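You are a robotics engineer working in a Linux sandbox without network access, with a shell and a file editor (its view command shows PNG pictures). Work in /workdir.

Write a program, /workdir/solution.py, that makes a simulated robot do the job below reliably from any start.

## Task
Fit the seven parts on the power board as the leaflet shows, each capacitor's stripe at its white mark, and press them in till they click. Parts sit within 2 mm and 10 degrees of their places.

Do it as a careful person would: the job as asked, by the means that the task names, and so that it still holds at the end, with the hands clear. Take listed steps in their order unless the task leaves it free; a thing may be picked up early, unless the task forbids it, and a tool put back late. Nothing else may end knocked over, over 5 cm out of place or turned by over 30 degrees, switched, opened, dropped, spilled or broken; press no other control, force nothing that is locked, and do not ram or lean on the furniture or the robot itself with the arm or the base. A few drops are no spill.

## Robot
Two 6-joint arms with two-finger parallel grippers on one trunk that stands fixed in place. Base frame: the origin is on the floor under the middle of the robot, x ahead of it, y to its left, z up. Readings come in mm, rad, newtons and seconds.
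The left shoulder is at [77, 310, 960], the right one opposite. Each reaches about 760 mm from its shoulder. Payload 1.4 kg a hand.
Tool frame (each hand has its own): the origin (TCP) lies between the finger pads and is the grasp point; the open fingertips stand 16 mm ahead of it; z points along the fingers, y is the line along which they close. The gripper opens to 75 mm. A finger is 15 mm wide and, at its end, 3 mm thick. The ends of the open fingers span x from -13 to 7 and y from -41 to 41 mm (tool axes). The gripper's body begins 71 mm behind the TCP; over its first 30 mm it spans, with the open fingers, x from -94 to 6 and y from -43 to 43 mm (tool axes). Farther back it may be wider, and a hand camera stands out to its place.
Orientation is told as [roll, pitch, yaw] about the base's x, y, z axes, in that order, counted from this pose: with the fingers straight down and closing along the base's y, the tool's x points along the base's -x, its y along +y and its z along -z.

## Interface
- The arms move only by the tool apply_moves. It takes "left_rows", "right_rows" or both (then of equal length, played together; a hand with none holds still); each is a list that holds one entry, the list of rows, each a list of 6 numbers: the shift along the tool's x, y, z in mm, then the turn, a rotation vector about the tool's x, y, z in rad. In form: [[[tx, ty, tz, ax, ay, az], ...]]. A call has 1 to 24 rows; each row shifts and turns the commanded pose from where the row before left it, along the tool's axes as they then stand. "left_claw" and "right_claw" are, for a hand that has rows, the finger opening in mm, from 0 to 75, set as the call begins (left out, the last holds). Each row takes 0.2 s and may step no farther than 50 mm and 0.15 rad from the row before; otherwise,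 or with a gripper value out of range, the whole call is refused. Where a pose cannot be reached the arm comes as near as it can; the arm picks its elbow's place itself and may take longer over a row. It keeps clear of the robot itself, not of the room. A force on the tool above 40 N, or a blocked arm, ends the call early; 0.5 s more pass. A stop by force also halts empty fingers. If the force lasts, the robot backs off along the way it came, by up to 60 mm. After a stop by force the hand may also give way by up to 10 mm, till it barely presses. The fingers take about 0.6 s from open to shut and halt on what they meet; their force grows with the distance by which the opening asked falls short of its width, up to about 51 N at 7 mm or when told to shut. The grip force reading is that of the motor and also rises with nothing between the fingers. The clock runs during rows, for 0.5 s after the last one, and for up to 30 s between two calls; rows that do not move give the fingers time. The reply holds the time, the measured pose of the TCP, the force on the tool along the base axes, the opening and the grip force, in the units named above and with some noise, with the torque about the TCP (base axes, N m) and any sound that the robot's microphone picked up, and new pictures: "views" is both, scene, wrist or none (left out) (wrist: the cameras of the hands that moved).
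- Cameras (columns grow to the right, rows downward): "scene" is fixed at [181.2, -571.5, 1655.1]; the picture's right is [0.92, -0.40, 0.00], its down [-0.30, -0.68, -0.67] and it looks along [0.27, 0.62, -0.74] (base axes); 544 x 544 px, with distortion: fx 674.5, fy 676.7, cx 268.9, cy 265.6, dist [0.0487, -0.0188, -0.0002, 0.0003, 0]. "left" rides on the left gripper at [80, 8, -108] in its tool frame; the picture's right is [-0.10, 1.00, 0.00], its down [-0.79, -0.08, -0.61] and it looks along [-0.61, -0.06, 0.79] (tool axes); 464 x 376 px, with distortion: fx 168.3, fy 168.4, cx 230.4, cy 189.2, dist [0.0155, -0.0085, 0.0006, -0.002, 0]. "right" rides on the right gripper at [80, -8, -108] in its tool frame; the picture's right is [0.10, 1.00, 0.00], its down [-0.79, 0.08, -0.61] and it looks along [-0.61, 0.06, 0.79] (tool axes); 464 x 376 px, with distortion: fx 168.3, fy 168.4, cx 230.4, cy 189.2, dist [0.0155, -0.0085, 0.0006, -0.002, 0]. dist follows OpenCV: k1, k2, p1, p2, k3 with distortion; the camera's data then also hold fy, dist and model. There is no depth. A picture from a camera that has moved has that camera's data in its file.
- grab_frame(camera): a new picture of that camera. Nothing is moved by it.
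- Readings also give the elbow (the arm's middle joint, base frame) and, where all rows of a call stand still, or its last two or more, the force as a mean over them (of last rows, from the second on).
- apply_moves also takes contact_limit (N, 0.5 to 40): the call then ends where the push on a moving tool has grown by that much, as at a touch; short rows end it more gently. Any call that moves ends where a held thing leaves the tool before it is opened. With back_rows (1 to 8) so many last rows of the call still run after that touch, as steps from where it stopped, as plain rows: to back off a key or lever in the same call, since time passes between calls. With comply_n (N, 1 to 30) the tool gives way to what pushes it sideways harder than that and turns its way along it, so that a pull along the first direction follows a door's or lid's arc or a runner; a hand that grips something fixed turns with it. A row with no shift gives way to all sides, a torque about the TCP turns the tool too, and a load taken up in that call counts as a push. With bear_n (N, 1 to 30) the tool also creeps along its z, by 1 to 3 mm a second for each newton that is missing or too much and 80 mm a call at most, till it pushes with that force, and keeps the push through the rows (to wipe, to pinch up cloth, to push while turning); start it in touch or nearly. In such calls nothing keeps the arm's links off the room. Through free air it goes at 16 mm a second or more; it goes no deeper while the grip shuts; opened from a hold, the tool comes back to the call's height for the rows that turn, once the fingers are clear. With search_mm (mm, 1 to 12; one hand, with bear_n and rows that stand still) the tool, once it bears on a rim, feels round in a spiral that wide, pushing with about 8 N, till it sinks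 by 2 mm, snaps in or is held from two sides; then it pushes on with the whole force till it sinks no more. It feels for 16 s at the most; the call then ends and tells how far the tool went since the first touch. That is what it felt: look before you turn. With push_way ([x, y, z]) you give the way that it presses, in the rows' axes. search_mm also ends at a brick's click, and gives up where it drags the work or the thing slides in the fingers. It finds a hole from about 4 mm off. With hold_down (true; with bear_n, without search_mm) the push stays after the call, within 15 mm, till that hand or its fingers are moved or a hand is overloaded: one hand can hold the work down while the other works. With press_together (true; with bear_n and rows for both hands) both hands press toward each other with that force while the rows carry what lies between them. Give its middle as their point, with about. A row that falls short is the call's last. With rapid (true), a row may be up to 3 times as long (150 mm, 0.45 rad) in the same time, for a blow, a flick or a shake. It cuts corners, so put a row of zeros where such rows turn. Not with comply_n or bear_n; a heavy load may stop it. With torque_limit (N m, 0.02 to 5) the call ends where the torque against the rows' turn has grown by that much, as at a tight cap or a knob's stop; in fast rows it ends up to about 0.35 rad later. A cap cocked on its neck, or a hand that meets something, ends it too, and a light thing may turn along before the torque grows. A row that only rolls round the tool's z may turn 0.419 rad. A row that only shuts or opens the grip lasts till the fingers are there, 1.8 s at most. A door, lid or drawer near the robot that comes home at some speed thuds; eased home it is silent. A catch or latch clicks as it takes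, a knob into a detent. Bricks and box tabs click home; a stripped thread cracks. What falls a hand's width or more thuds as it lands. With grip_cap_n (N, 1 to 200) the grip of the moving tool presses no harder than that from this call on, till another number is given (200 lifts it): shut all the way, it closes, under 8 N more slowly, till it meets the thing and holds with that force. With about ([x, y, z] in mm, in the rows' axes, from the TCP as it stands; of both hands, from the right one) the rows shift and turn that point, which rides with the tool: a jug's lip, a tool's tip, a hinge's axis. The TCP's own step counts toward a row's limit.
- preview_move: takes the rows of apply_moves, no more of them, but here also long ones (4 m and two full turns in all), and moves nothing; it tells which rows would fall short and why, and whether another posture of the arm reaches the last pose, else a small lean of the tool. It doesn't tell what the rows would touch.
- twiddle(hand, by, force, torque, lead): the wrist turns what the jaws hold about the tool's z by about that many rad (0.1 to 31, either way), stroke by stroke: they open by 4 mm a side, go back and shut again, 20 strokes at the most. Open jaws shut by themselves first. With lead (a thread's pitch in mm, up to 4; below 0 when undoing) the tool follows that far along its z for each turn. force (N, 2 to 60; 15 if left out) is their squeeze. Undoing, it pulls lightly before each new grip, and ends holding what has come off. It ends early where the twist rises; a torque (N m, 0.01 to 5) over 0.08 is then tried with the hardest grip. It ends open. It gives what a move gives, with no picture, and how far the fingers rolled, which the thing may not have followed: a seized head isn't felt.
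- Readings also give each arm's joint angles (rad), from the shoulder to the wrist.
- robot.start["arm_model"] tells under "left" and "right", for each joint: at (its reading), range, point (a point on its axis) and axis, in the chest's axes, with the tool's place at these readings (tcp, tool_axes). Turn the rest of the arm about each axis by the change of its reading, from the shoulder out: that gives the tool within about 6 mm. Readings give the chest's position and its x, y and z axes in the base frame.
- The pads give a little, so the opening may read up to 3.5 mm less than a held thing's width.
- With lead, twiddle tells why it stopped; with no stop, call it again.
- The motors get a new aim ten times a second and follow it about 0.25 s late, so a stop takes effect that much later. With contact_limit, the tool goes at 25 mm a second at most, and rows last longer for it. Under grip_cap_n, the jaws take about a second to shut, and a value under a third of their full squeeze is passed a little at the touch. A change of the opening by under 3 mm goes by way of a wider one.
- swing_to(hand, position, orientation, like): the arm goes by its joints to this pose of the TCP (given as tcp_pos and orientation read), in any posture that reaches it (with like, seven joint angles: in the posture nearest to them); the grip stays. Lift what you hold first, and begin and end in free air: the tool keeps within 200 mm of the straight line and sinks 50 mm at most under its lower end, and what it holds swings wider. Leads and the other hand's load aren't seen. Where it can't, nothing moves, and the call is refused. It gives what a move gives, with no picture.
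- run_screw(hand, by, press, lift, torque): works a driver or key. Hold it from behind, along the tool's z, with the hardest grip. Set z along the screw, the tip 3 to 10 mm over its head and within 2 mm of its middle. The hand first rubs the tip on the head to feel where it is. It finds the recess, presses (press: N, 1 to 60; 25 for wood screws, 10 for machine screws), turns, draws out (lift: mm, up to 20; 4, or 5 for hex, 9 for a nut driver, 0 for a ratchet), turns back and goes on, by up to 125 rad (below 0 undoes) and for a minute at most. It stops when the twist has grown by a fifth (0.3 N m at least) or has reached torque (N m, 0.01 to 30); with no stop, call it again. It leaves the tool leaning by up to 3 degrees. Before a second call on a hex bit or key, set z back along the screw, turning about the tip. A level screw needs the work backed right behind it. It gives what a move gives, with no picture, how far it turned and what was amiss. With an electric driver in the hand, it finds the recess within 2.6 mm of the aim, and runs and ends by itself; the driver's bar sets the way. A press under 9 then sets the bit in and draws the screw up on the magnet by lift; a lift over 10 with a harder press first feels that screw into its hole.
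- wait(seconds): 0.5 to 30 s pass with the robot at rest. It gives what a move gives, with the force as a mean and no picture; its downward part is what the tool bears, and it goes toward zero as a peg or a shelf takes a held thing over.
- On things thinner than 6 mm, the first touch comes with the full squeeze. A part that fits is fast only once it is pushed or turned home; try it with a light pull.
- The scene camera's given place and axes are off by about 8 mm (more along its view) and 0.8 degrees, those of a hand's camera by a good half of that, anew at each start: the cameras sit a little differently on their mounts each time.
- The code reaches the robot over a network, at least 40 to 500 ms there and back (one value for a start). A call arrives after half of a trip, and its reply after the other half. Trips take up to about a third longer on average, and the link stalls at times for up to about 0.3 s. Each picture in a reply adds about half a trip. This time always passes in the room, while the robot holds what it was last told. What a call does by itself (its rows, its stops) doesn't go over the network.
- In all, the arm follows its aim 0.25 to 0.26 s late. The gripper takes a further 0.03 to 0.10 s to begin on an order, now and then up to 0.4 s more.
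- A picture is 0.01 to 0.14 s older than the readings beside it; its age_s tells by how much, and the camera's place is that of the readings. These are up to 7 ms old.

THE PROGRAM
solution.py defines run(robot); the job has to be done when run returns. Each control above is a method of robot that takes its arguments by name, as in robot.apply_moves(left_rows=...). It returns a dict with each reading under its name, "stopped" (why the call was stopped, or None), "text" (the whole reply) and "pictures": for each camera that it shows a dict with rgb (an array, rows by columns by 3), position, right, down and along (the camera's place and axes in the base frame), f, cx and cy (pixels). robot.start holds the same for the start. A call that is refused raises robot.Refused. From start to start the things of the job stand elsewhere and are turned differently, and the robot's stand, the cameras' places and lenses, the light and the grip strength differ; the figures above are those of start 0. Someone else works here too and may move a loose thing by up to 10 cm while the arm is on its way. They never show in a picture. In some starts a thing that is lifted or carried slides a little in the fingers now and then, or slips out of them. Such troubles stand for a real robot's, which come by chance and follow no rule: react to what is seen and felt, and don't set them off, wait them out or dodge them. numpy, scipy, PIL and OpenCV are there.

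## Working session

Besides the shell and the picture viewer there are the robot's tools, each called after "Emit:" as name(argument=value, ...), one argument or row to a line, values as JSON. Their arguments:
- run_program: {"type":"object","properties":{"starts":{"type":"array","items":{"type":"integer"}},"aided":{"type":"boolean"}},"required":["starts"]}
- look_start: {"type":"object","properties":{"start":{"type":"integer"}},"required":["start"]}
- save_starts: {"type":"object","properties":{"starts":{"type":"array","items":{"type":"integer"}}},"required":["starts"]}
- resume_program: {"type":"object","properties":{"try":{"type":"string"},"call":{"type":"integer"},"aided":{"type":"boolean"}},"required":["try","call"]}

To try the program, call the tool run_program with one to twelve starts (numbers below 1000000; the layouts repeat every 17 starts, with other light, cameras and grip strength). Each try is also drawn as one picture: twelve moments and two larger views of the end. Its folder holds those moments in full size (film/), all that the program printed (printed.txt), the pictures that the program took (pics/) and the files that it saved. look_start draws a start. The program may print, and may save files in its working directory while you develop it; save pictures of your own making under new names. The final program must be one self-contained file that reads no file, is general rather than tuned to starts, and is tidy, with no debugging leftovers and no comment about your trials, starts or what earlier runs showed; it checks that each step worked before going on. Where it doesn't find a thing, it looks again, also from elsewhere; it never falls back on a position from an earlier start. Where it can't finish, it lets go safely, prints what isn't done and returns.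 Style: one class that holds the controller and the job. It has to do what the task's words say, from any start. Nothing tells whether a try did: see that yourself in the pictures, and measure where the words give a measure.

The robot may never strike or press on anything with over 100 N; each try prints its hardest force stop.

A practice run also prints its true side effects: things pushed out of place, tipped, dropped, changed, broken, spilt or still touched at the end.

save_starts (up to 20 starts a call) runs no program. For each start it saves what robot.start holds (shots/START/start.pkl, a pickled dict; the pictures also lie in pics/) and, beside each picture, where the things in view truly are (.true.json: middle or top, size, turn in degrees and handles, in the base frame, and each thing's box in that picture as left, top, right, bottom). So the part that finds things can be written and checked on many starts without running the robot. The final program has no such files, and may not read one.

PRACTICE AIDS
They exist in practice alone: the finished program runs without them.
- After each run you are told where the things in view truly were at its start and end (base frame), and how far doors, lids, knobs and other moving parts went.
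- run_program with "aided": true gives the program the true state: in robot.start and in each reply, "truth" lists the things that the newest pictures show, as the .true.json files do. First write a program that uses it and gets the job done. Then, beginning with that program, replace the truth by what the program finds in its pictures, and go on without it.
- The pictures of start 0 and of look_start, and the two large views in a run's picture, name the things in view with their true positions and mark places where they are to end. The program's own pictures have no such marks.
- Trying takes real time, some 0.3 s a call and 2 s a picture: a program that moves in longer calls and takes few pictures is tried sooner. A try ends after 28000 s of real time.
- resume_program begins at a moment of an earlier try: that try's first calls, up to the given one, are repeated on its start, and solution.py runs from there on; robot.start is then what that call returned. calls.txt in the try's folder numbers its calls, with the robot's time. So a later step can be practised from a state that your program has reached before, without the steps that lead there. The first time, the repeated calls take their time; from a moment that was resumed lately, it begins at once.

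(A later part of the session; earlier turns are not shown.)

```bash
cd /workdir; cat src/65_survey.py src/70_hold.py src/80_job.py
```

```text
    # ------------------------------------------------------------ the survey of the table

    def own_hand(self, view, rays, grow=2.5, turned=np.eye(4)):
        """Depth at which rays of a view meet its own hand."""
        eye = self.eye(view.hand) @ turned
        palm = slab("black", (-100, FLAT_X + grow), (-70, 70), (-100, PALM_Z + grow))
        return np.minimum(finger_depth(rays, eye, view.opening, grow), cast([palm], rays, eye)[0])

    def shows_fixtures(self, camera, rays, names):
        """Tells for a camera's rays whether they meet one of these fixtures."""
        hit = np.zeros(rays.shape[:2], bool)
        for box in (self.fixtures[name] for name in names if name in self.fixtures):
            solid = slab("black", *np.c_[-box.half - 1.5, box.half + 1.5])
            hit |= cast([solid], rays, box.back @ camera)[1] >= 0
        return hit

    def shows_block_sides(self, camera, rays):
        """Tells for a camera's rays whether they meet a block's side or come close to that."""
        hit = np.zeros(rays.shape[:2], bool)
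        for box in (self.fixtures[name] for name in BLOCKS if name in self.fixtures):
            outer, top = (slab("pink", *np.c_[-box.half, box.half] + grow)
                          for grow in ((-2, 2), ((2, -2), (2, -2), (15.9, 0))))
            hit |= (cast([outer], rays, box.back @ camera)[1] >= 0) & (cast([top], rays, box.back @ camera)[1] < 0)
        return hit

    def table_maps(self, views, share, heights, hidden_by=()):
        """For each height and view, a map that tells the share of a colour there; nan where it isn't seen."""
        maps = []
        for view in views:
            rays = view.lens.rays[::2, ::2]
            hidden = (self.own_hand(view, rays) < np.inf) | self.shows_fixtures(self.camera(view), rays, hidden_by)
            hidden = cv2.resize(hidden.astype(np.uint8), view.lens.size, interpolation=cv2.INTER_NEAREST)
            rgb = blur(balanced(view), 0.6)
            shares = share(rgb) if share else cv2.morphologyEx(
                np.float32(bare_share(rgb, self.shows_block_sides(self.camera(view), view.lens.rays))), cv2.MORPH_CLOSE, np.ones((3, 3)))
            image = np.dstack([shares, 1 - hidden]).astype(np.float32)
            seen = [from_above(view.lens, self.camera(view), image, MAP_X, MAP_Y, height) for height in heights]
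            maps.append([np.where(level[..., 1] > 0.99, level[..., 0], np.nan).astype(np.float16) for level in seen])
        return np.array(maps).swapaxes(0, 1)

    def camera_at(self, hand, place, yaw, pitch, roll=0.0):
        """Motor angles that bring the camera to a place, with the tool turned by these degrees."""
        rotation = tool_pose(place, yaw * DEG, pitch * DEG, roll * DEG)[:3, :3]
        return self.joints_for(hand, pose(rotation, place - rotation @ self.eye(hand)[:3, 3]))

    def find_board(self):
        """Looks for the board with both hands, from several places if need be. Gives the views that show it."""
        for back, aside, yaw in ((280, 140, 15), (250, 200, 40), (250, 230, -10)):
            ways = {hand: joint_line(hand, self.joints[hand], self.camera_at(hand, (back, aside * side, 1040), -yaw * side, 18))
                    for hand, side in SIDE.items()}
            self.drive({hand: self.against_friction(hand, way) for hand, way in ways.items()}, 2, views="wrist")
            views = [self.look(hand) for hand in SIDE]
            for view in views:
                green = mean_seen(self.table_maps([view], board_share, [BOARD_Z])[0]) * (MAP_X < 660) * (abs(MAP_Y) < 260)[:, None]
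                for _ in range(3 if not self.sightings else 1):
                    if not self.sightings:
                        spot = best_box(green.astype(np.float32), 130, 85, [0.0])[1][:3, 3]
                        self.board = pose(rot_z(-90 * DEG), (spot[0], spot[1], BOARD_Z))
                        green[norm(map_points() - spot, axis=2) < 70] = 0
                    if self.sight_board(view, 30 if not self.sightings else 60):
                        break
            if self.sightings:
                return views
        raise Mishap("the board isn't to be seen")

    def find_leaflet(self, views):
        """Marks the room that the leaflet takes up: it leans back from the edge where its paper meets the table."""
        paper, teal = (mean_seen(self.table_maps(views, share, [TABLE_Z], HOLDER)[0]) for share in (paper_share, teal_share))
        evidence = (paper - np.minimum(4 * teal, 1)) * (MAP_X > self.board[0, 3])
        score, edge = best_box(evidence, 420, 16, np.arange(-30, 31, 1.5) * DEG, (24, 0, 16))
        self.log("leaflet", score, edge[:3, 3], turn_of(edge)[2] / DEG)  #DBG
        if score > 0.4:
            self.fixtures["leaflet"] = fixture(edge @ shift(-10) @ pose(rot_y(23 * DEG)) @ shift(80, 0, 150), (80, 214, 155))

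    def calibrate_arms(self, views):
        """Shows the board to each hand in postures that differ as much as they can."""
        for hand in SIDE:
            self.park(OTHER[hand])
            aims = [aimed_camera(self.board[:3, 3], *way) for way in itertools.product(
                (150, 210), (30, 45, 60), range(-100, 101, 20), (22, 32), [0], (-35, 0, 35))]
            options = [(q, aim) for aim in aims for q in [self.joints_to_see(hand, aim, 0.12)] if q is not None]
            tried = [self.joints[hand]]
            while options and len(tried) < 14:
                known = sum(seen.hand == hand for seen in self.sightings)
                if known >= 9:
                    break
                if known < 2:
                    options.sort(key=lambda option: -norm(option[0] - tried[-1]))
                else:
                    options.sort(key=lambda option: norm((option[0] - tried) * (2, 1, 1, 1, 1, 1), axis=1).min()
                                 - 0.35 * abs(option[0] - tried[-1]).max())
                q = self.joints_to_see(hand, options.pop()[1])
                if q is not None and self.gap(hand, q) > (25 if known < 4 else 12) and self.route(hand, q):
                    tried.append(q)
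                    self.travel(hand, q, views="wrist")
                    views.append(self.look(hand))
                    self.sight_board(views[-1], 30 if known < 4 else 15)
                    self.mark_holder()
            if sum(seen.hand == hand for seen in self.sightings) < 4:
                raise Mishap(f"the {hand} hand's camera doesn't make out the board")

    def mark_holder(self):
        self.fixtures["holder"] = fixture(self.board @ shift(z=-15), (84, 59, 15))
        self.fixtures["tabs"] = fixture(self.board @ shift(z=-27), (108, 13, 3))

    def find_blocks(self, views):
        pink, teal = (mean_seen(self.table_maps(views, share, [BLOCK_Z], HOLDER)[0]) for share in (pink_share, teal_share))
        evidence = np.minimum(2 * pink, 1) - np.minimum(3 * teal, 1)
        for name in BLOCKS:
            self.fixtures.pop(name, None)
            yaw = turn_of(best_box(evidence, 200, 56, np.arange(-180, 0, 8) * DEG)[1])[2]
            score, frame = best_box(evidence, 200, 56, yaw + np.arange(-5, 6) * DEG, (6, 6, 6))
            self.log("block", score, frame[:3, 3], turn_of(frame)[2] / DEG)  #DBG
            if score > 0.5:
                self.fixtures[name] = fixture(frame @ shift(z=8), (28, 100, 8))
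                evidence[box_distance(carry(inv(frame), map_points()), np.array([28, 100, 1])) < 6] = -1

    def find_spots(self, views):
        """Places where something lies that isn't known yet, the likeliest first."""
        ground = map_points()
        away = {name: box_distance(carry(box.back, ground)[..., :2], box.half[:2]) for name, box in self.fixtures.items()}
        off_block = np.min([away[name] for name in BLOCKS if name in away] + [np.full(ground.shape[:2], 300.0)], 0)
        weights = np.array([norm(ground - self.camera(view)[:3, 3], axis=2) ** -4 for view in views], np.float32)
        levels = []
        for maps in self.table_maps(views, None, [TABLE_Z + 6, BLOCK_Z + 5], HOLDER + ("leaflet",)):
            seen = np.isfinite(maps) * weights
            taken = 1 - np.nansum(maps * seen, 0) / (seen.sum(0) + 1e-30)
            levels.append(np.where(seen.sum(0) > 1.15 * seen.max(0), taken, np.nan))
        taken = np.fmax(np.where(off_block > 0, levels[0], np.nan), levels[1])
        open_table = np.pad((taken < 0.3).astype(np.uint8), 30)
        open_table = cv2.morphologyEx(open_table, cv2.MORPH_CLOSE, np.ones((41, 41)))[30:-30, 30:-30]
        taken = ramp(np.nan_to_num(taken), 0.5, 0.9) * cv2.erode(open_table, np.ones((7, 7)), borderValue=0)
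        for part in self.parts:
            if part.pose is not None:
                middle = carry(part.pose, part.kind.middle)
                taken[part_distance(part.kind, carry(inv(part.pose), map_points(middle[2]))) < 6] = 0
        taken = blur(taken.astype(np.float32), 2.2) * np.interp(off_block, (70, 200), (1, 0.6))
        self.taken = taken  #DBG
        spots = []
        for _ in range(12):
            cell = np.unravel_index(taken.argmax(), taken.shape)
            if taken[cell] < 0.25:
                break
            spots.append(Record(place=np.r_[ground[cell][:2], BLOCK_Z + 8 if off_block[cell] < 5 else TABLE_Z + 12],
                                strength=taken[cell], tried_with=0))
            taken = taken * (norm(ground - ground[cell], axis=2) > 22)
        return spots

    def survey(self):
        views = [self.view(hand, self.robot.start["pictures"][hand]) for hand in SIDE]
        first = self.find_board()
        self.mark_holder()
        self.find_leaflet([view for view in first if view.on_board is not None])
        self.fixtures["unseen parts"] = fixture(shift(450, 0, TABLE_Z), (300, 450, 40))
        views += first
        self.calibrate_arms(views)
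        self.find_leaflet(views)
        return views

    def table_shot(self, view, centre, radius, step, skip=None):
        """A shot of a place on the table, with the bare table and blocks as its ground."""
        shot = make_shot(view, self.camera(view), centre, radius, step)
        shot.usable &= self.own_hand(view, shot.rays, turned=shot.turned) == np.inf
        shot.usable &= ~self.shows_fixtures(shot.camera, shot.rays, HOLDER + ("leaflet",))
        for part in self.parts_near(centre, skip):
            grown = [Record(axis=body.axis, middle=body.middle, half=body.half + 1.5, stripe=0) for body in part.kind.bodies]
            shot.cover = np.minimum(shot.cover, cast(grown, shot.rays, inv(part.pose) @ shot.camera)[0])
        bare = bare_share(blur(shot.rgb, 0.6), self.shows_block_sides(shot.camera, shot.rays)) > 0.5
        bare = cv2.distanceTransform(bare.astype(np.uint8), cv2.DIST_L2, 3) > 1.9 / shot.step
        bare = cv2.dilate(bare.astype(np.uint8), np.ones((3, 3))) > 0
        shot.ground = ground_of(shot, bare & shot.usable & (shot.cover == np.inf))
        return shot

    def views_of(self, place, views, count):
        """The views that show a place best, from different sides."""
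        options = []
        for view in views:
            camera = self.camera(view)
            if in_picture(view.lens, project(view.lens, camera, place), 15).all():
                local = (place - camera[:3, 3]) @ camera[:3, :3]
                ray = np.float32(local[:2] / local[2]).reshape(1, 1, 2)
                if self.own_hand(view, ray, 9)[0, 0] == np.inf and not self.shows_fixtures(camera, ray, HOLDER + ("leaflet",))[0, 0]:
                    options.append((view, unit(camera[:3, 3] - place), norm(local)))
        chosen = []
        while options and len(chosen) < count:
            options.sort(key=lambda option: -option[2] * (1 + 1.5 * max([option[1] @ way for _, way, _ in chosen] + [0]) ** 4))
            chosen.append(options.pop())
        return chosen

    def polish(self, fits, views, step, tilt, drop, skip=None):
        """Refines guesses at what lies in one place, all on the same shots."""
        middles = np.array([carry(fit.pose, fit.kind.middle) for fit in fits])
        centre = middles.mean(0)
        radius = max(norm(middle - centre) + fit.kind.radius for middle, fit in zip(middles, fits)) + 2
        shots = [self.table_shot(view, centre, radius, step, skip) for view in views]
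        self.shots = shots  #DBG
        return [refine(fit.kind, fit.pose, shots, lying_prior(fit.kind, tilt, drop), (0.8, 0, 0, 0)) for fit in fits]

    def identify(self, place, views, kinds, reach=12.0):
        """Fits parts of these kinds to what lies near a place. Gives the fits, the best first."""
        views = [view for view, _, _ in self.views_of(place, views, 4)]
        shots = [self.table_shot(view, place, reach + 26, SCAN_STEP) for view in views]
        guesses = distinct([guess for kind in kinds if views for guess in lying_guesses(kind, shots, place, reach, 5)], 10)
        if not guesses:
            return []
        fits = distinct(self.polish([guess for guess in guesses if guess.cost < 0.4 * guesses[0].cost], views, 1.3, 0.15, 3), 3)
        best = fits[0]
        twins = [Record(kind=best.kind, pose=best.pose @ twin) for twin in best.kind.twins]
        fits = distinct(fits + self.polish(twins, views, 1.3, 0.15, 3), 4)
        return distinct(self.polish(fits, views, 0.65, 0.03, 1.2), 4)

    def name_spots(self, spots, views):
        """Finds out which of the missing parts lie at these spots."""
        for spot in spots[:8] + spots:
            missing = [part for part in self.parts if self.is_missing(part)]
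            if len(missing) in (0, spot.tried_with) or any(part_distance(part.kind, carry(inv(part.pose), spot.place)) < 7
                                                           for part in self.parts_near(spot.place)):
                continue
            spot.tried_with = len(missing)
            fits = self.identify(spot.place, views, {part.kind.name: part.kind for part in missing}.values())
            self.log("spot", spot.place, spot.strength, [(fit.kind.name, int(fit.cost), round(fit.miss, 2), int(fit.area)) for fit in fits])  #DBG
            if fits and fits[0].miss < 0.45 and fits[0].cost < -0.1 * fits[0].area:
                part = next(part for part in missing if part.kind is fits[0].kind)
                part.pose, part.views = fits[0].pose, views
                part.fits, part.shots = fits, self.shots  #DBG

    def is_missing(self, part):
        return part.pose is None and not any(held and held.part is part for held in self.held.values())


    # ------------------------------------------------------------ choosing grasps

    def grasp_costs(self, hand, frame, grasps, room, back, skip=None):
        """Rates grasps on a part at frame, with the fingers open by room; inf where they can't be taken.

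        The tool must also be able to stand back by that shift, or along its own axis if back is a number."""
        tools, costs = frame @ grasps["tool"], np.full(len(grasps), np.inf)
        lean = np.arccos(np.clip(-tools[:, 2, 2], -1, 1))
        q = self.rough_joints(hand, tools)
        far = self.rough_joints(hand, tools @ shift(z=-back) if np.isscalar(back) else pose(None, back) @ tools)
        margin = np.minimum(leeway(q), leeway(far))
        tips = carry(tools, np.array([(FLAT_X, 0, TIP_Z), (FINGER_BACK[-1], 0, TIP_Z)]))
        usable = (lean < 57 * DEG) & (margin > 0.09) & (np.minimum(q, far)[:, 2] > 0.5) & (self.fixed_gap(tips).min(1) > 1)
        for width in np.unique(grasps["width"][usable]):
            some = usable & (grasps["width"] == width)
            gaps = self.hand_gaps(hand, tools[some], round(width + room), skip, BODY_MARGIN)
            costs[some] = (np.where(gaps > 1.2, 2 / np.maximum(gaps, 1), np.inf) + (lean[some] / (45 * DEG)) ** 2
                           + 40 / grasps["area"][some] + 0.06 / margin[some] + 0.15 / (q[some, 2] - 0.3))
        return costs

    def pick_options(self, part, hand):
        kind, grasps = part.kind, self.grasps[part.kind.name]
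        if kind.round and abs(part.pose[2, 2]) > 0.9:
            grasps = spun(grasps, np.arange(0, 180, 22.5) * DEG)
        elif kind.round:
            grasps = spun(grasps, [math.atan2(part.pose[2, 0], -part.pose[2, 1])])
        grasps = grasps[((part.pose[2, :3] @ grasps["tool"][:, :3, 2:])[:, 0] < -0.5)
                        & (abs(grasps["tool"][:, :3, 1] @ part.pose[2, :3]) < 0.3)]
        costs = self.grasp_costs(hand, part.pose, grasps, APPROACH_ROOM, STAND_OFF, part)
        return grasps[costs < np.inf], costs[costs < np.inf]

    def seats(self, part):
        """The poses in which a part sits right on the board."""
        return [self.board @ shift(*part.place) @ pose(rot_z(spin)) for spin in (0, math.pi)[:1 + part.kind.half_turn]]

    def seat_costs(self, part, hand, grasps):
        """Rates grasps for setting a part into the board. Gives the costs and the seat that each is best for."""
        kind, tools = part.kind, grasps["tool"]
        offset = (grasps["centre"] - kind.tips.mean(0)) * (1, 1, 0)
        lever = norm(np.cross(offset, tools[:, :3, 1]), axis=1)
        extra = (lever / 4) ** 2 + kind.round * (1 + tools[:, 1, 0]) * 0.6
        costs = np.array([self.grasp_costs(hand, seat, grasps, RELEASE_ROOM, HOVER * UP, part) + extra
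                          for seat in self.seats(part)])
        return costs.min(0), costs.argmin(0)

    # ------------------------------------------------------------ a part in the hand

    def hand_shot(self, hand, view, step=0.5):
        """A shot of the part that a hand holds, in that hand's tool frame."""
        held = self.held[hand]
        camera = self.eye(hand) if view.hand == hand else inv(view.other) @ self.eye(view.hand)
        kind = held.part.kind
        shot = make_shot(view, camera, carry(held.grip, kind.middle), kind.radius + 9, step)
        shot.cover = np.minimum(self.own_hand(view, shot.rays, 0.8, shot.turned), finger_depth(
            shot.rays, inv(view.other) @ self.eye(view.hand) @ shot.turned, view.other_opening, 2.0))
        shot.slip = 0.1 if view.hand == hand else 2.5
        return shot

    def fit_in_hand(self, hand, views):
        held = self.held[hand]
        kind, shots = held.part.kind, [self.hand_shot(hand, view) for view in views]
        starts = [held.grip @ pose(rot_z(spin * DEG)) for spin in ((0, -40, 40) if kind.round else (0,))]
        fits = [refine(kind, start, shots, holding_prior(kind, start, 2.0, 0.06, 0.4), (2, 1, 0.5, 0, 0)) for start in starts]
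        fit = min(fits, key=lambda fit: fit.cost)
        self.log("in hand", kind.name, deg6(apart(kind, fit.pose, held.grip)), "sd", deg6(np.sqrt(np.diag(fit.spread))), "miss", fit.miss, fit.area, fit.cost, fit.slips[1:])  #DBG
        self.keep("hand", hand, views, held.grip, fit.pose, kind.name, held.grasp)  #DBG
        held.grip = fit.pose
        return fit

    def confirm(self, part, view):
        """Checks in a new view that a part still lies in its place, and refines that place."""
        kind = part.kind
        centre = carry(part.pose, kind.middle)
        views = [view] + [old for old, _, _ in self.views_of(centre, part.views, 2)]
        shots = [self.table_shot(one, centre, kind.radius + 9, 0.65) for one in views]
        for shot in shots:
            shot.slip = 0.3 if shot.view is view else 2.0
        fit = refine(kind, part.pose, shots, lying_prior(kind, 0.02, 1.0), (2, 1, 0.5, 0, 0))
        alone = compare(kind, pose(None, fit.slips[0]) @ fit.pose, shots[0], slopes=False)
        self.log("confirm", kind.name, deg6(apart(kind, fit.pose, part.pose)), "miss", fit.miss, alone.miss, alone.area, alone.cost)  #DBG
        part.pose = fit.pose
        return True

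    def close_on(self, hand, width):
        """Shuts the fingers, gently at first. Tells whether they hold a thing of this width."""
        self.set_claw(hand, 0, 5, grip_cap_n=6)
        self.set_claw(hand, 0, 2, grip_cap_n=200)
        self.log("closed", hand, self.opening(hand), width, self.reply[hand + "_gripper_force"], self.force(hand))  #DBG
        return abs(self.opening(hand) + 1.3 - width) < 2.5

    def pick(self, part, hand, grasp):
        target = part.pose @ grasp["tool"]
        self.claw[hand] = grasp["width"] + APPROACH_ROOM
        self.travel(hand, self.joints_along(hand, [target @ shift(z=-STAND_OFF)])[0], views="wrist")
        self.confirm(part, self.look(hand))
        target = part.pose @ grasp["tool"]
        back = -18 * target[:3, 2]
        lead = self.approach(hand, target @ shift(z=-10), back, 1.5, tries=2, least=self.least)
        self.approach(hand, target, back, 1.5, lead, 2, least=self.least)
        if not self.close_on(hand, grasp["width"]):
            self.set_claw(hand, grasp["width"] + APPROACH_ROOM)
            self.straight(hand, target @ shift(z=-STAND_OFF))
            raise Mishap(f"the fingers didn't find the {part.kind.name}")
        self.held[hand] = Record(part=part, grasp=grasp, grip=centred(part.kind, inv(self.tool(hand)) @ part.pose, grasp))
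        part.pose = None
        start = self.tool(hand)
        self.straight(hand, shift(z=12) @ start, 3, views="wrist")
        self.fit_in_hand(hand, [self.look(hand)])
        self.straight(hand, shift(z=HOVER) @ start)
    def prepare_job(self):
        self.least = 0.0
        self.grasps = {kind.name: grasps_of(kind) for kind in (JACK, CHOKE, SMALL_CAP, TRANSFORMER, HEAT_SINK, LARGE_CAP)}
        self.held = {hand: None for hand in SIDE}
        self.parts = []
        self.white = {hand: np.full(3, 255.0) for hand in SIDE}
        self.fixtures = {}
        self.rest_joints = {hand: inverse(hand, tool_pose((270, 300 * side, 960), 0, 15 * DEG)) for hand, side in SIDE.items()}
```

```bash
cd /workdir; cat dev/p6.py dev/p7.py dev/res.py dev/dbg.py dev/rec.py
```

```text
def motion_test(f,t):
    h='right';g=np.random.default_rng(1)
    for k in SIDE: f.park(k)
    for n in range(14):
        T=tool_pose((g.uniform(360,520),g.uniform(-250,50),860),g.uniform(-40,70)*DEG,g.uniform(10,45)*DEG) if n%3 else tool_pose((370,g.uniform(-40,40),900),g.uniform(30,80)*DEG,g.uniform(50,80)*DEG)@pose(rot_z(g.uniform(-1,1)))
        if f.joints_for(h,T,.15) is None: continue
        for least in (0,np.array([8,12,12,16,20,25])*1e-3):
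            back=-18*T[:3,2] if n%2 else 18*UP
            f.log('CASE',n,np.any(least));f.travel(h,f.joints_for(h,pose(None,2*back)@T))
            lead=f.approach(h,pose(None,back*.55)@T,back,0,tries=2,least=least);f.approach(h,T,back,0,lead,3,least=least)
def preview_test(f,t):
    g=np.random.default_rng(2);out=[]
    for k in SIDE: f.park(k)
    t0=time.time()
    for T in (forward('left',f.rest_joints['left']),tool_pose((370,10,900),-50*DEG,60*DEG),tool_pose((430,0,860),-10*DEG,20*DEG)):
        f.claw.update(left=20,right=30);f.travel('left',f.joints_for('left',T));f.set_claw('right',30);other=f.stance('left');n=0
        for _ in range(20000):
            q=g.uniform(LOWEST,HIGHEST);s=f.stance('right',q) if forward('right',q)[2,3]>800 and abs(q[0])<1.5 else None
            if s is None or s.tool[2,3]>1100 or s.points[:,0].min()<160: continue
            gap=f.arms_gap(s,other)
            if not 0<gap<50: continue
            r=f.robot.preview_move(right_rows=[[twist_of(inv(f.command['right'])@forward('right',q)).tolist()]]);out.append((f.joints['left'],q,gap,r['text']));n+=1
            if n<3: f.log(gap,r['text'],[k for k in r])
            if n>=45: break
    pickle.dump(out,open('prev.pkl','wb'));f.log('preview time',time.time()-t0)
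def close_views(f,h,C):
    seen=[];V=[]
    for c in sorted(C,key=lambda c:c[0]):
        for n in range(3):
            B=[unit((p-c)[:2]) for p,cam in seen if norm(p-c)<175 and in_picture(f.lens[h],project(f.lens[h],cam,c),25).all()]
            spread=max([np.arccos(np.clip(a@b,-1,1)) for a in B for b in B]+[0])
            if len(B)>=2 and spread>80*DEG: break
            q=f.viewpoint(h,c,lambda p:norm(p-c)/70+max([unit((p-c)[:2])@b for b in B]+[-1]),(100,120,145,170),(40,52,64))
            if q is None: break
            f.travel(h,q,views='wrist');V.append(f.look(h));cam=f.camera(V[-1]);seen.append((cam[:3,3],cam))
    return V
def insert(f,t,h,part,mode):
    held=f.held[h];o=OTHER[h];gr=held.grasp.copy();gr['tool']=inv(held.grip);c,k=f.seat_costs(part,h,np.array([gr]));seat=f.seats(part)[k[0]];rel=inv(f.board)@seat
    f.travel(h,f.joints_along(h,[shift(z=HOVER)@seat@inv(held.grip)])[0]);f.straight(h,shift(z=16)@seat@inv(held.grip),views='wrist');v=f.look(h);f.sight_board(v);f.fit_in_hand(h,[v])
    B=f.camera(v)@inv(v.on_board) if v.on_board is not None else f.board;seat=B@rel;own=held.grip
    c=carry(f.tool(h)@held.grip,part.kind.middle)-(0,0,4);ray=unit((f.camera(v)[:3,3]-c)[:2])
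    q=f.viewpoint(o,c,lambda p:norm(p-c)/70+abs(unit((p-c)[:2])@ray),(110,135,160,190),(20,30,42,54),reach=20,margin=12)
    if q is not None and f.route(o,q):
        f.travel(o,q,views='wrist');w=f.look(o);f.sight_board(w)
        if w.on_board is not None and v.on_board is not None: w.other=f.eye(o)@inv(w.on_board)@v.on_board@inv(f.eye(h))
        fit=f.fit_in_hand(h,[v,w]);f.log('observer says',deg6(twist_of(inv(own)@pose(None,-0*fit.slips[1])@fit.pose)),'slip in part',own[:3,:3].T@fit.slips[1]);held.grip=own
    else: f.log('no observer')
    def where(): return deg6(twist_of(inv(seat)@f.tool(h)@held.grip))
    def both(tag):
        f.drive({h:[],o:[]},1,views='wrist');f.keep(tag,h,[f.look(h),f.look(o)],held.grip,inv(f.board)@seat,part.kind.name)
    for attempt in range(2):
        f.approach(h,shift(z=9)@seat@inv(held.grip),14*UP,1.0,least=f.least);f.log('above',where())
        down=(f.command[h][:3,:3].T@(0,0,-1.)).tolist();f.heard=''
        if mode==0:
            f.drive({h:[]},4,bear_n=20,search_mm=4,push_way=down);f.log('SEARCH',where(),f.force(h),f.opening(h),extra(f))
        else:
            f.straight(h,shift(z=-6)@seat@inv(held.grip),4);f.log('touch',where(),f.force(h))
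            f.drive({h:[]},4,bear_n=(12,25)[mode-1],search_mm=3,push_way=down);f.log('SEARCH',where(),f.force(h),f.opening(h),extra(f))
        f.let_rest(h);f.log('rest',where(),f.force(h));both('after')
        if not f.heard and where()[2]<3:
            f.drive({h:[]},8,bear_n=30,push_way=down);f.log('BEAR',where(),f.force(h),f.opening(h),extra(f));f.let_rest(h)
        if f.heard: break
        f.straight(h,shift(z=16)@seat@inv(held.grip),5,views='wrist');f.log('up',where(),f.force(h),extra(f));v=f.look(h);f.sight_board(v);f.fit_in_hand(h,[v])
    if not f.heard: f.straight(h,shift(z=2)@seat@inv(held.grip),5)
    f.set_claw(h,held.grasp['width']+RELEASE_ROOM);f.straight(h,shift(z=HOVER)@f.tool(h),views='wrist');part.pose=seat;f.held[h]=None
def run(robot):
    watchdog(2400)
    st=int(os.getcwd().split('start')[-1]);t=Tape(robot);f=BoardFitter(t);truth={}
    if st==200: return motion_test(f,t)
    if st==201: return preview_test(f,t)
    for x in json.load(open('/workdir/dev/truth.json'))[str(st%17)]: truth[(x['name'],tuple(x['centre']))]=x
    views=f.survey();f.find_blocks(views);del f.fixtures['unseen parts']
    for k,(n,c) in enumerate(truth): f.fixtures[k]=fixture(shift(*c),(25,25,24))
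    todo=list(LEAFLET)
    for h,s in SIDE.items():
        f.park(OTHER[h]);V=close_views(f,h,[np.array(c) for n,c in truth if c[1]*s>0]);views+=V
        for (n,c),x in truth.items():
            if c[1]*s<0: continue
            step=[z for z in todo if z[0].name==n][0];todo.remove(step);F=f.identify(np.array(c,float),V,[step[0]],16)
            if x['tilt']==0: F=[g for g in F if g.pose[2,2]>.9]
            if not F: f.log('!!! none',n);continue
            f.log(n,carry(F[0].pose,(0,0,(step[0].height-5)/2))-c,x['tilt'],x['yaw'],turn_of(F[0].pose)/DEG,[int(g.cost) for g in F])
            f.parts.append(Record(kind=step[0],place=step[1],pose=F[0].pose,views=V,order=LEAFLET.index(step),up=x['tilt']==0))
    f.find_blocks(views[-14:])
    for k in range(len(truth)): del f.fixtures[k]
    f.least=np.array([8,12,12,16,20,25])*1e-3*(st%2)
    for n,part in enumerate(sorted([p for p in f.parts if p.up],key=lambda p:p.order)):
        best=(np.inf,);t0=time.time()
        for h in SIDE:
            G,c=f.pick_options(part,h)
            if len(G):
                c=c+f.seat_costs(part,h,G)[0]
                if c.min()<best[0]: best=(c.min(),h,G[c.argmin()])
        f.log('=====',part.kind.name,best[:2],time.time()-t0)
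        if best[0]==np.inf: continue
        h=best[1];f.log('grasp',best[2]['tool'][:3].T,best[2]['area'])
        try:
            f.park(OTHER[h]);f.pick(part,h,best[2]);insert(f,t,h,part,(n+st)%3)
        except Mishap as e:
            f.log('!!!',e)
            if f.held[h]: break
    f.log('cpu',time.process_time())
exec(open('/workdir/dev/res.py').read())
def run(robot):
    watchdog(900)
    f,h,seat=restore(robot);held=f.held[h];g=np.random.default_rng(0)
    def where(): return deg6(twist_of(inv(seat)@f.tool(h)@held.grip))
    def Q(x,y,z,yaw=0): return f.joints_along(h,[seat@pose(rot_z(yaw*DEG),(x,y,z))@inv(held.grip)])[0]
    # degauss in free air
    for n in range(15):
        x,y,z=g.uniform(-4,4),g.uniform(-4,4),g.uniform(22,28);q=Q(x,y,z);mode=n%3
        if mode==0: way=[q+DEAD_BAND*a*(-1)**k for k,a in enumerate(np.linspace(3,0.8,20))]+[q]
        elif mode==1: way=[q+DEAD_BAND*a*(-1)**k for k,a in enumerate(np.linspace(2,0.5,10)) for _ in range(2)]+[q]
        else: way=[q+DEAD_BAND*a*(-1)**k for k,a in enumerate(np.linspace(3,0.5,9))]+[q]
        f.drive({h:way},0);f.log('degauss',mode,where()-(x,y,z,0,0,0),np.round((f.joints[h]-q)*1e3,1))
    # contact, off the holes
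    x,y=0,4
    f.drive({h:f.against_friction(h,[Q(x,y,z) for z in (20,16,12,9)])},1);f.log('above',where())
    J=jacobian(h,f.joints[h],carry(seat,(0,0,0)))[:3]
    C=J@np.diag(1/STIFF)@J.T;f.log('compliance',seat[:3,:3].T@C@seat[:3,:3])
    lead=DEAD_BAND*np.sign(Q(x,y,0)-Q(x,y,9))*(abs(Q(x,y,0)-Q(x,y,9))>.004)
    q0=Q(x,y,9)
    for z in np.arange(8,-7,-1.5):
        f.drive({h:[Q(x,y,z)+lead]},0);f.log('down',z,where(),seat[:3,:3].T@f.force(h),np.round((Q(x,y,z)+lead-f.joints[h])*1e3,1))
    base=f.joints[h].copy()
    for N in (3.,5.):
        for d in ((1,0),(-1,0),(0,1),(0,-1)):
            base=f.joints[h].copy();w0=where()
            for F in (0,.6,1.2,1.8,2.4,3,4,5):
                cmd=base+J.T@(seat[:3,:3]@(d[0]*F,d[1]*F,-N))/STIFF
                f.drive({h:[cmd]},0);f.log('slide',N,d,F,where()-w0,seat[:3,:3].T@f.force(h),np.round((f.joints[h]-base)*1e3,1),f.heard)
                if norm((where()-w0)[:2])>3: break
    f.drive({h:f.against_friction(h,[Q(0,0,z) for z in (8,12,16)])},1)
def load_all(path):
    f=open(path,'rb');out=[]
    while True:
        try: out.append(pickle.load(f))
        except EOFError: return out
def restore(robot,tape_on=True):
    st=int(os.getcwd().split('start')[-1].split('_')[0]);run='/workdir/runs/012_start%d'%st;T=load_all(run+'/tape.pkl')
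    now=robot.start['clock'];call=min(T,key=lambda t:abs(t[4]['clock']-now))[0]
    f=BoardFitter(Record(start=T[0][4]))
    for n,name,k,tag,r in T[1:call+1]:
        F={}
        for h in SIDE:
            if h+'_rows' in k:
                F[h]=[f.command[h]]
                for w in k[h+'_rows'][0]: F[h].append(F[h][-1]@twist(np.array(w)))
                f.claw[h]=k[h+'_claw']
        if name!='grab_frame': f.absorb(r)
        if name=='swing_to': f.command[k['hand']]=f.read_pose(k['hand'])
        for h in F: f.command[h]=f.stopped_at(h,F[h]) if r.get('stopped') else F[h][-1]
        for h,p in r.get('pictures',{}).items():
            if h in SIDE: f.view(h,p)
    k=[k for k in load_all(run+'/keep.pkl') if k[0]=='hand' and k[1]<=T[call][4]['clock']][-1]
    f.unknowns,f.board,h=k[2],k[3],k[4];f.mark_holder()
    at=inv(f.board)@f.tool(h)@k[7];kind,place=min([s for s in LEAFLET if s[0].name==k[8]],key=lambda s:norm(s[1]-at[:2,3]))
    part=Record(kind=kind,place=place,pose=None);f.held[h]=Record(part=part,grip=k[7],grasp=k[9])
    f.robot=Tape(robot);f.absorb(robot.start);f.calibrate=lambda:None;f.heard=''
    f.log('restored',call,now,T[call][4]['clock'],h,kind.name,place,f.reply[h+'_tcp_pos'],T[call][4][h+'_tcp_pos'])
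    return f,h,min(f.seats(part),key=lambda s:norm(turn_of(inv(s)@f.tool(h)@k[7])))
STIFF=np.array([80,80,80,10,10,10.])*1e3

import os, pickle, time, threading, sys, json
np.set_printoptions(precision=2, suppress=True, linewidth=220)
def watchdog(seconds):
    t=threading.Timer(seconds,lambda: os._exit(3)); t.daemon=True; t.start()
def _log(self,*a):
    if not hasattr(self,'_out'): self._out=open('out.txt','w')
    print('%.0f'%self.reply['clock'],*[('%.2f'%x if isinstance(x,(float,np.floating)) else x) for x in a],file=self._out,flush=True)
BoardFitter.log=_log
def deg6(t): return np.asarray(t)*[1,1,1,1/DEG,1/DEG,1/DEG]
def _keep(self,what,*a):
    import copy
    def slim(x):
        if isinstance(x,list): return [slim(y) for y in x]
        if isinstance(x,Record) and hasattr(x,'lens'): x=copy.copy(x);x.lens=None
        return x
    with open('keep.pkl','ab') as o: pickle.dump((what,self.reply['clock'],dict(self.unknowns),self.board,*map(slim,a)),o)
BoardFitter.keep=_keep
def extra(f): return [l for l in f.reply['text'].split('\n') if not l.startswith(('left_','right_','chest','clock','right joints','left joints'))] or ''

class Tape:
    """records every call and reply"""
    def __init__(s,robot):
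        s.robot=robot; s.Refused=robot.Refused; s.f=open('tape.pkl','wb'); s.n=0; s.tag=''; s.start=robot.start; s.put('start',{},robot.start)
    def put(s,name,k,r):
        pickle.dump((s.n,name,k,s.tag,r),s.f); s.f.flush(); s.n+=1
    def __getattr__(s,name):
        def call(**k):
            r=getattr(s.robot,name)(**k); s.put(name,k,r); return r
        return call
```

```bash
cd /workdir; ls runs; cat runs/013*/out.txt | cut -c1-170 | tail -75
```

```text
002_start5
003_start0
004_start16
005_start8
006_start25
006_start42
006_start59
006_start8
007_start25
007_start42
007_start59
007_start8
008_start16
008_start33
008_start50
008_start67
008_start84
009_start25
009_start4
009_start42
009_start59
009_start76
009_start8
010_start102
010_start103
010_start104
010_start105
010_start106
010_start107
010_start108
010_start109
010_start110
010_start111
010_start112
010_start113
011_start114
011_start115
011_start116
011_start117
011_start118
011_start121
011_start128
012_start16
012_start200
012_start201
012_start26
012_start3
012_start33
013_start16
166 restored 40 166.50 165.80 right barrel jack (52.4, -28) [500.0, -95.6, 824.8] [490.5, -241.6, 802.6]
172 degauss 0 [-37.7   18.12 -12.2    1.17   0.8   -2.01] [  43.3  344.3 -634.4  265.1    2.3  -78.3]
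177 degauss 1 [-1.14 -1.83 -2.27 -0.4  -0.13  0.13] [-1.4  6.2 -2.6  3.3  1.1 -0.9]
180 degauss 2 [ 0.63  0.37  0.68  0.14  0.05 -0.13] [ 3.2 -4.9  4.4 -3.6 -1.3 -1. ]
187 degauss 0 [-0.78 -0.92 -1.98 -0.24 -0.23  0.08] [-0.7  8.6 -5.9  3.8 -0.7 -1.5]
192 degauss 1 [ 0.69 -1.01  1.21 -0.26 -0.13 -0.23] [ 0.1  0.4 -6.3 10.2  0.  -3.7]
196 degauss 2 [-0.93  0.83  1.32  0.15  0.15  0.14] [-0.2  0.9 -6.6  2.1  1.2  3.2]
203 degauss 0 [ 0.49  2.12  3.33  0.55  0.21 -0.03] [-1.4 -9.3  2.  -4.2 -2.2  1.8]
208 degauss 1 [ 0.12 -0.33  2.03  0.33  0.13 -0.  ] [  0.7 -13.9  17.9 -10.6  -0.4  -1.1]
211 degauss 2 [ 0.31 -1.56 -1.68 -0.07 -0.03 -0.08] [  2.7  -6.2  18.4 -11.2   0.2  -2.7]
218 degauss 0 [-1.32  1.19  0.87  0.42  0.04 -0.16] [ 2.1  0.7 -3.6 -3.4 -2.9 -4.4]
223 degauss 1 [-0.14 -1.99 -2.18 -0.32 -0.22 -0.16] [ 1.8  2.8  4.2 -0.4 -0.8 -5.5]
226 degauss 2 [ 0.38 -2.77 -2.42 -0.54 -0.32  0.12] [ 0.6  2.6  6.   2.4 -0.2  0.7]
234 degauss 0 [-1.4   2.79  5.33  0.61  0.27 -0.3 ] [  2.6   0.8 -23.6  10.8  -1.   -5.6]
238 degauss 1 [ 0.67 -4.04 -6.67 -0.71 -0.45 -0.  ] [  3.3   3.7  21.  -10.3  -0.6  -3.3]
242 degauss 2 [-0.76 -2.04 -2.09 -0.53 -0.32  0.15] [ 0.5  9.6 -8.8 10.1 -0.4 -0.5]
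244 above [-0.93  2.73 10.19 -0.06 -0.06 -0.05]
244 compliance [[ 7.42 -1.03  0.24]
 [-1.03  8.33  1.35]
 [ 0.24  1.35  3.48]]
245 down 8.00 [-0.61  2.16  8.86 -0.17 -0.12 -0.06] [ 0.  -0.7  0.1] [ -3.   15.9   6.6 -11.7   0.4   3.9]
246 down 6.50 [-0.93  2.54  7.23 -0.05 -0.02 -0.06] [-0.2  0.8  0.3] [-2.9 17.1  4.  -7.7 -0.2  4. ]
247 down 5.00 [-0.81  2.55  5.87 -0.14 -0.1  -0.08] [-0.2 -0.1  0.3] [ -2.9  13.8  10.7 -13.2   0.4   4.3]
248 down 3.50 [-0.93  2.59  4.46 -0.04 -0.02 -0.09] [1.1 0.4 0.4] [-2.9 17.   5.2 -8.7 -0.1  4.5]
249 down 2.00 [-1.09  2.89  4.23 -0.02 -0.   -0.1 ] [0.4 0.1 0.6] [ -2.8  16.5  11.2 -13.8  -0.1   4.6]
250 down 0.50 [-1.35  3.24  3.64  0.04  0.05 -0.09] [ 0.  -0.4  0.4] [ -2.9  17.   14.1 -15.8  -0.4   4.4]
251 down -1.00 [-1.21  2.99  2.    0.03  0.04 -0.06] [0.2 1.  1.9] [ -2.9  18.7  10.2 -13.7  -0.4   3.9]
252 down -2.50 [-1.31  3.11  1.63  0.04  0.05 -0.02] [-0.   0.3  4.5] [ -2.9  19.1  14.  -17.8  -0.4   3.2]
253 down -4.00 [-1.35  3.2   1.54  0.04  0.05 -0.03] [-0.7 -0.1  4.9] [ -2.9  19.8  18.2 -22.8  -0.4   3.5]
254 down -5.50 [-1.35  3.2   1.54  0.04  0.05 -0.03] [-0.2  0.9  5.2] [ -2.9  21.3  21.4 -27.4  -0.4   3.5]
255 slide 3.00 (1, 0) 0 [-1.21 -0.89  0.32 -0.01  0.03  0.08] [-0.1 -0.2  3.6] [ 4.9 -2.3  2.2 -0.4  0.8 -1.9] 
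256 slide 3.00 (1, 0) 0.60 [-1.29 -0.4   0.61 -0.   -0.04  0.11] [-2.11  1.39  2.7 ] [ 3.3  1.4 -5.   4.1 -0.9 -1.2] 
257 slide 3.00 (1, 0) 1.20 [-0.55 -1.64  0.03 -0.12 -0.17  0.08] [ 0.6 -1.1  2.1] [ 0.3 -3.3  5.1  0.5 -2.2 -2.2] 
258 slide 3.00 (1, 0) 1.80 [-0.53 -0.59  0.32  0.07 -0.26  0.12] [-2.21  1.59  5.7 ] [-0.4 -0.8  0.5  1.2 -5.4 -1.5] 
259 slide 3.00 (1, 0) 2.40 [ 2.4  -1.45  0.23 -0.1  -0.88  0.02] [-1.41  1.89  3.8 ] [ -2.6  -0.6   2.6   7.  -13.4  -2.1] 
260 slide 3.00 (1, 0) 3 [ 7.46 -3.94  0.62 -0.53 -2.13  0.03] [ 0.5 -0.8  0.1] [ -3.3  -1.7   7.4  20.4 -28.8  -1.2] 
261 slide 3.00 (-1, 0) 0 [-0.57  0.48 -0.62  0.17  0.23 -0.06] [-0.3  0.9  3.5] [ 3.  -2.7  5.9 -8.3  2.8 -1. ] 
262 slide 3.00 (-1, 0) 0.60 [-0.82  0.49 -0.63  0.25  0.36 -0.13] [-1.2   0.49  3.7 ] [  5.1  -5.3  10.5 -12.6   4.9  -2.1] 
263 slide 3.00 (-1, 0) 1.20 [-1.24  0.75 -0.47  0.27  0.38 -0.08] [ 0.41 -1.3   1.4 ] [  6.6  -3.4   6.8 -10.8   4.9  -1.5] 
264 slide 3.00 (-1, 0) 1.80 [-3.09  0.72 -0.56  0.27  0.86 -0.09] [-1.11  2.1   2.5 ] [  7.1  -5.2   8.1 -14.9  12.6  -2.2] 
265 slide 3.00 (0, 1) 0 [ 0.34 -0.27  0.16 -0.11 -0.13  0.08] [ 0.1 -0.5  2.5] [-1.7  1.8 -3.   4.4 -1.5  1.7] 
266 slide 3.00 (0, 1) 0.60 [ 0.16  0.13  0.19  0.04 -0.08  0.03] [-0.81  1.5   4.3 ] [-2.5  0.1 -0.7  0.7 -2.2  0.5] 
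267 slide 3.00 (0, 1) 1.20 [-0.27  1.29  0.21  0.27 -0.01  0.1 ] [-0.4  0.5  4. ] [-1.9  0.9 -2.3 -2.5 -3.4  2. ] 
268 slide 3.00 (0, 1) 1.80 [-0.63  2.36  0.1   0.53  0.07  0.11] [-1.11  1.2   4.1 ] [-2.1  0.3 -1.1 -7.9 -5.   2.3] 
269 slide 3.00 (0, 1) 2.40 [-1.3   3.48  0.41  0.81  0.18  0.1 ] [-1.51  1.39  5.2 ] [ -5.5  -0.3  -1.7 -11.9  -5.8   1.7] 
270 slide 3.00 (0, -1) 0 [ 0.5  -0.96 -0.29 -0.11 -0.02 -0.04] [-0.31  1.3   2.8 ] [ 2.6 -3.3  7.6 -2.5  1.  -0.6] 
271 slide 3.00 (0, -1) 0.60 [ 0.87 -1.52 -0.61 -0.26 -0.11 -0.09] [ 0.21 -1.9   1.7 ] [ 3.6 -1.5  6.3  0.6  0.8 -1.7] 
272 slide 3.00 (0, -1) 1.20 [ 0.82 -2.41 -0.51 -0.46 -0.05 -0.12] [-0.4  0.6  2.4] [ 4.  -2.2  6.8  3.2  4.5 -2.2] 
273 slide 3.00 (0, -1) 1.80 [ 1.54 -4.75 -0.18 -1.02 -0.17 -0.2 ] [-0.3  0.7  2.4] [ 5.2 -1.8  5.4 13.9  7.8 -3.5] 
274 slide 5.00 (1, 0) 0 [-1.02  0.93 -0.26  0.04  0.14  0.09] [-1.21  1.99  5.3 ] [-3.6  5.6 -8.8  2.1  1.7  1.6] 
275 slide 5.00 (1, 0) 0.60 [-0.59  0.71 -0.26  0.02  0.05  0.16] [-0.71  2.1   4.1 ] [-3.3  4.6 -6.9  2.2  0.   3.3] 
276 slide 5.00 (1, 0) 1.20 [-0.12  0.56 -0.61  0.22 -0.    0.01] [-1.4   1.09  4.9 ] [-4.7 -1.8  5.3 -7.3 -3.4 -0.2] 
277 slide 5.00 (1, 0) 1.80 [ 0.65  0.05 -0.57  0.1  -0.21  0.12] [-1.1  0.6  3.3] [-5.  -1.4  5.3 -4.  -5.8  2.1] 
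278 slide 5.00 (1, 0) 2.40 [ 1.75 -0.74 -0.54 -0.01 -0.49  0.05] [-0.2  0.7  3.4] [-5.4 -1.8  6.9 -0.9 -9.1  0.5] 
279 slide 5.00 (1, 0) 3 [ 2.4  -0.82 -0.27 -0.06 -0.71  0.07] [-1.2  -0.71  3.8 ] [ -5.6  -0.1   3.9   3.2 -12.    0.7] 
280 slide 5.00 (1, 0) 4 [11.23 -4.03  0.01 -0.88 -2.29 -0.22] [-2.7   0.59  4.6 ] [-12.2  -0.3   9.8  23.8 -29.1   1.7] 
282 slide 5.00 (-1, 0) 0 [-0.55 -0.28 -0.5  -0.15  0.17 -0.08] [ 1.81 -3.29  3.3 ] [ 3.2  2.8 -3.   1.7  5.5 -1.3] 
283 slide 5.00 (-1, 0) 0.60 [-0.74  0.21 -0.62 -0.04  0.22 -0.12] [ 1.51 -2.09  2.8 ] [ 5.   2.8 -2.8 -0.7  5.4 -2. ] 
284 slide 5.00 (-1, 0) 1.20 [-1.48  0.37 -0.18 -0.03  0.33 -0.07] [ 1.2  -0.79  3.6 ] [ 6.7  3.3 -5.9  0.8  7.1 -1.7] 
285 slide 5.00 (-1, 0) 1.80 [-2.32  0.87 -0.17  0.08  0.55 -0.07] [-0.71  2.1   6.3 ] [ 6.8  2.6 -5.7 -2.4  9.5 -1.7] 
286 slide 5.00 (-1, 0) 2.40 [-2.86  0.55 -0.8   0.06  0.77 -0.07] [0.7 0.2 6.4] [ 6.8  0.3 -0.4 -7.4 12.9 -1.6] 
287 slide 5.00 (-1, 0) 3 [-4.    0.79 -0.56  0.1   0.84 -0.07] [0.7 0.1 6.4] [ 8.3  3.3 -6.5 -4.8 13.8 -3.1] 
288 slide 5.00 (0, 1) 0 [ 0.1   0.12  0.18 -0.   -0.08 -0.  ] [-2.31  2.59  8.3 ] [-1.8  1.7 -3.3  2.6 -1.7 -0.3] 
289 slide 5.00 (0, 1) 0.60 [ 0.27  0.18 -0.06  0.07 -0.09  0.07] [-0.   0.7  5.8] [-1.4 -0.9  1.7 -1.6 -2.8  1.5] 
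290 slide 5.00 (0, 1) 1.20 [ 0.42  0.25 -0.23  0.11 -0.13  0.12] [-0.3 -0.7  6.5] [-2.3 -1.4  3.4 -3.1 -4.1  2.4] 
291 slide 5.00 (0, 1) 1.80 [ 0.6   0.74 -0.21  0.31 -0.17  0.03] [ 0.81 -2.1   2.9 ] [-2.3 -3.2  6.3 -7.  -7.   0.5] 
292 slide 5.00 (0, 1) 2.40 [ 0.39  1.97  0.33  0.54 -0.17  0.1 ] [ 0.21 -1.9   4.  ] [-1.6 -2.5  2.9 -7.9 -9.1  2. ] 
293 slide 5.00 (0, 1) 3 [-0.26  3.31  0.15  0.84 -0.06  0.1 ] [ 0.6 -0.2  4.4] [ -3.3  -1.7   1.9 -12.9  -9.9   1.9] 
294 slide 5.00 (0, -1) 0 [-0.61 -0.4  -0.08  0.03  0.3  -0.04] [-2.02  3.49  5.6 ] [ 1.6 -5.3  8.5 -6.7  6.  -0.7] 
295 slide 5.00 (0, -1) 0.60 [-0.13 -1.23 -0.35 -0.09  0.24 -0.07] [-1.5   0.89  3.7 ] [ 3.  -7.2 13.5 -7.6  6.2 -1.1] 
296 slide 5.00 (0, -1) 1.20 [-0.02 -1.75 -0.24 -0.19  0.15 -0.13] [-1.11  1.6   4.1 ] [ 3.8 -6.  11.6 -4.   5.5 -3. ] 
297 slide 5.00 (0, -1) 1.80 [ 0.05 -3.2  -0.07 -0.57  0.15 -0.2 ] [0.7 0.6 3. ] [ 3.8 -4.7  9.   3.3  9.1 -4.1] 
```

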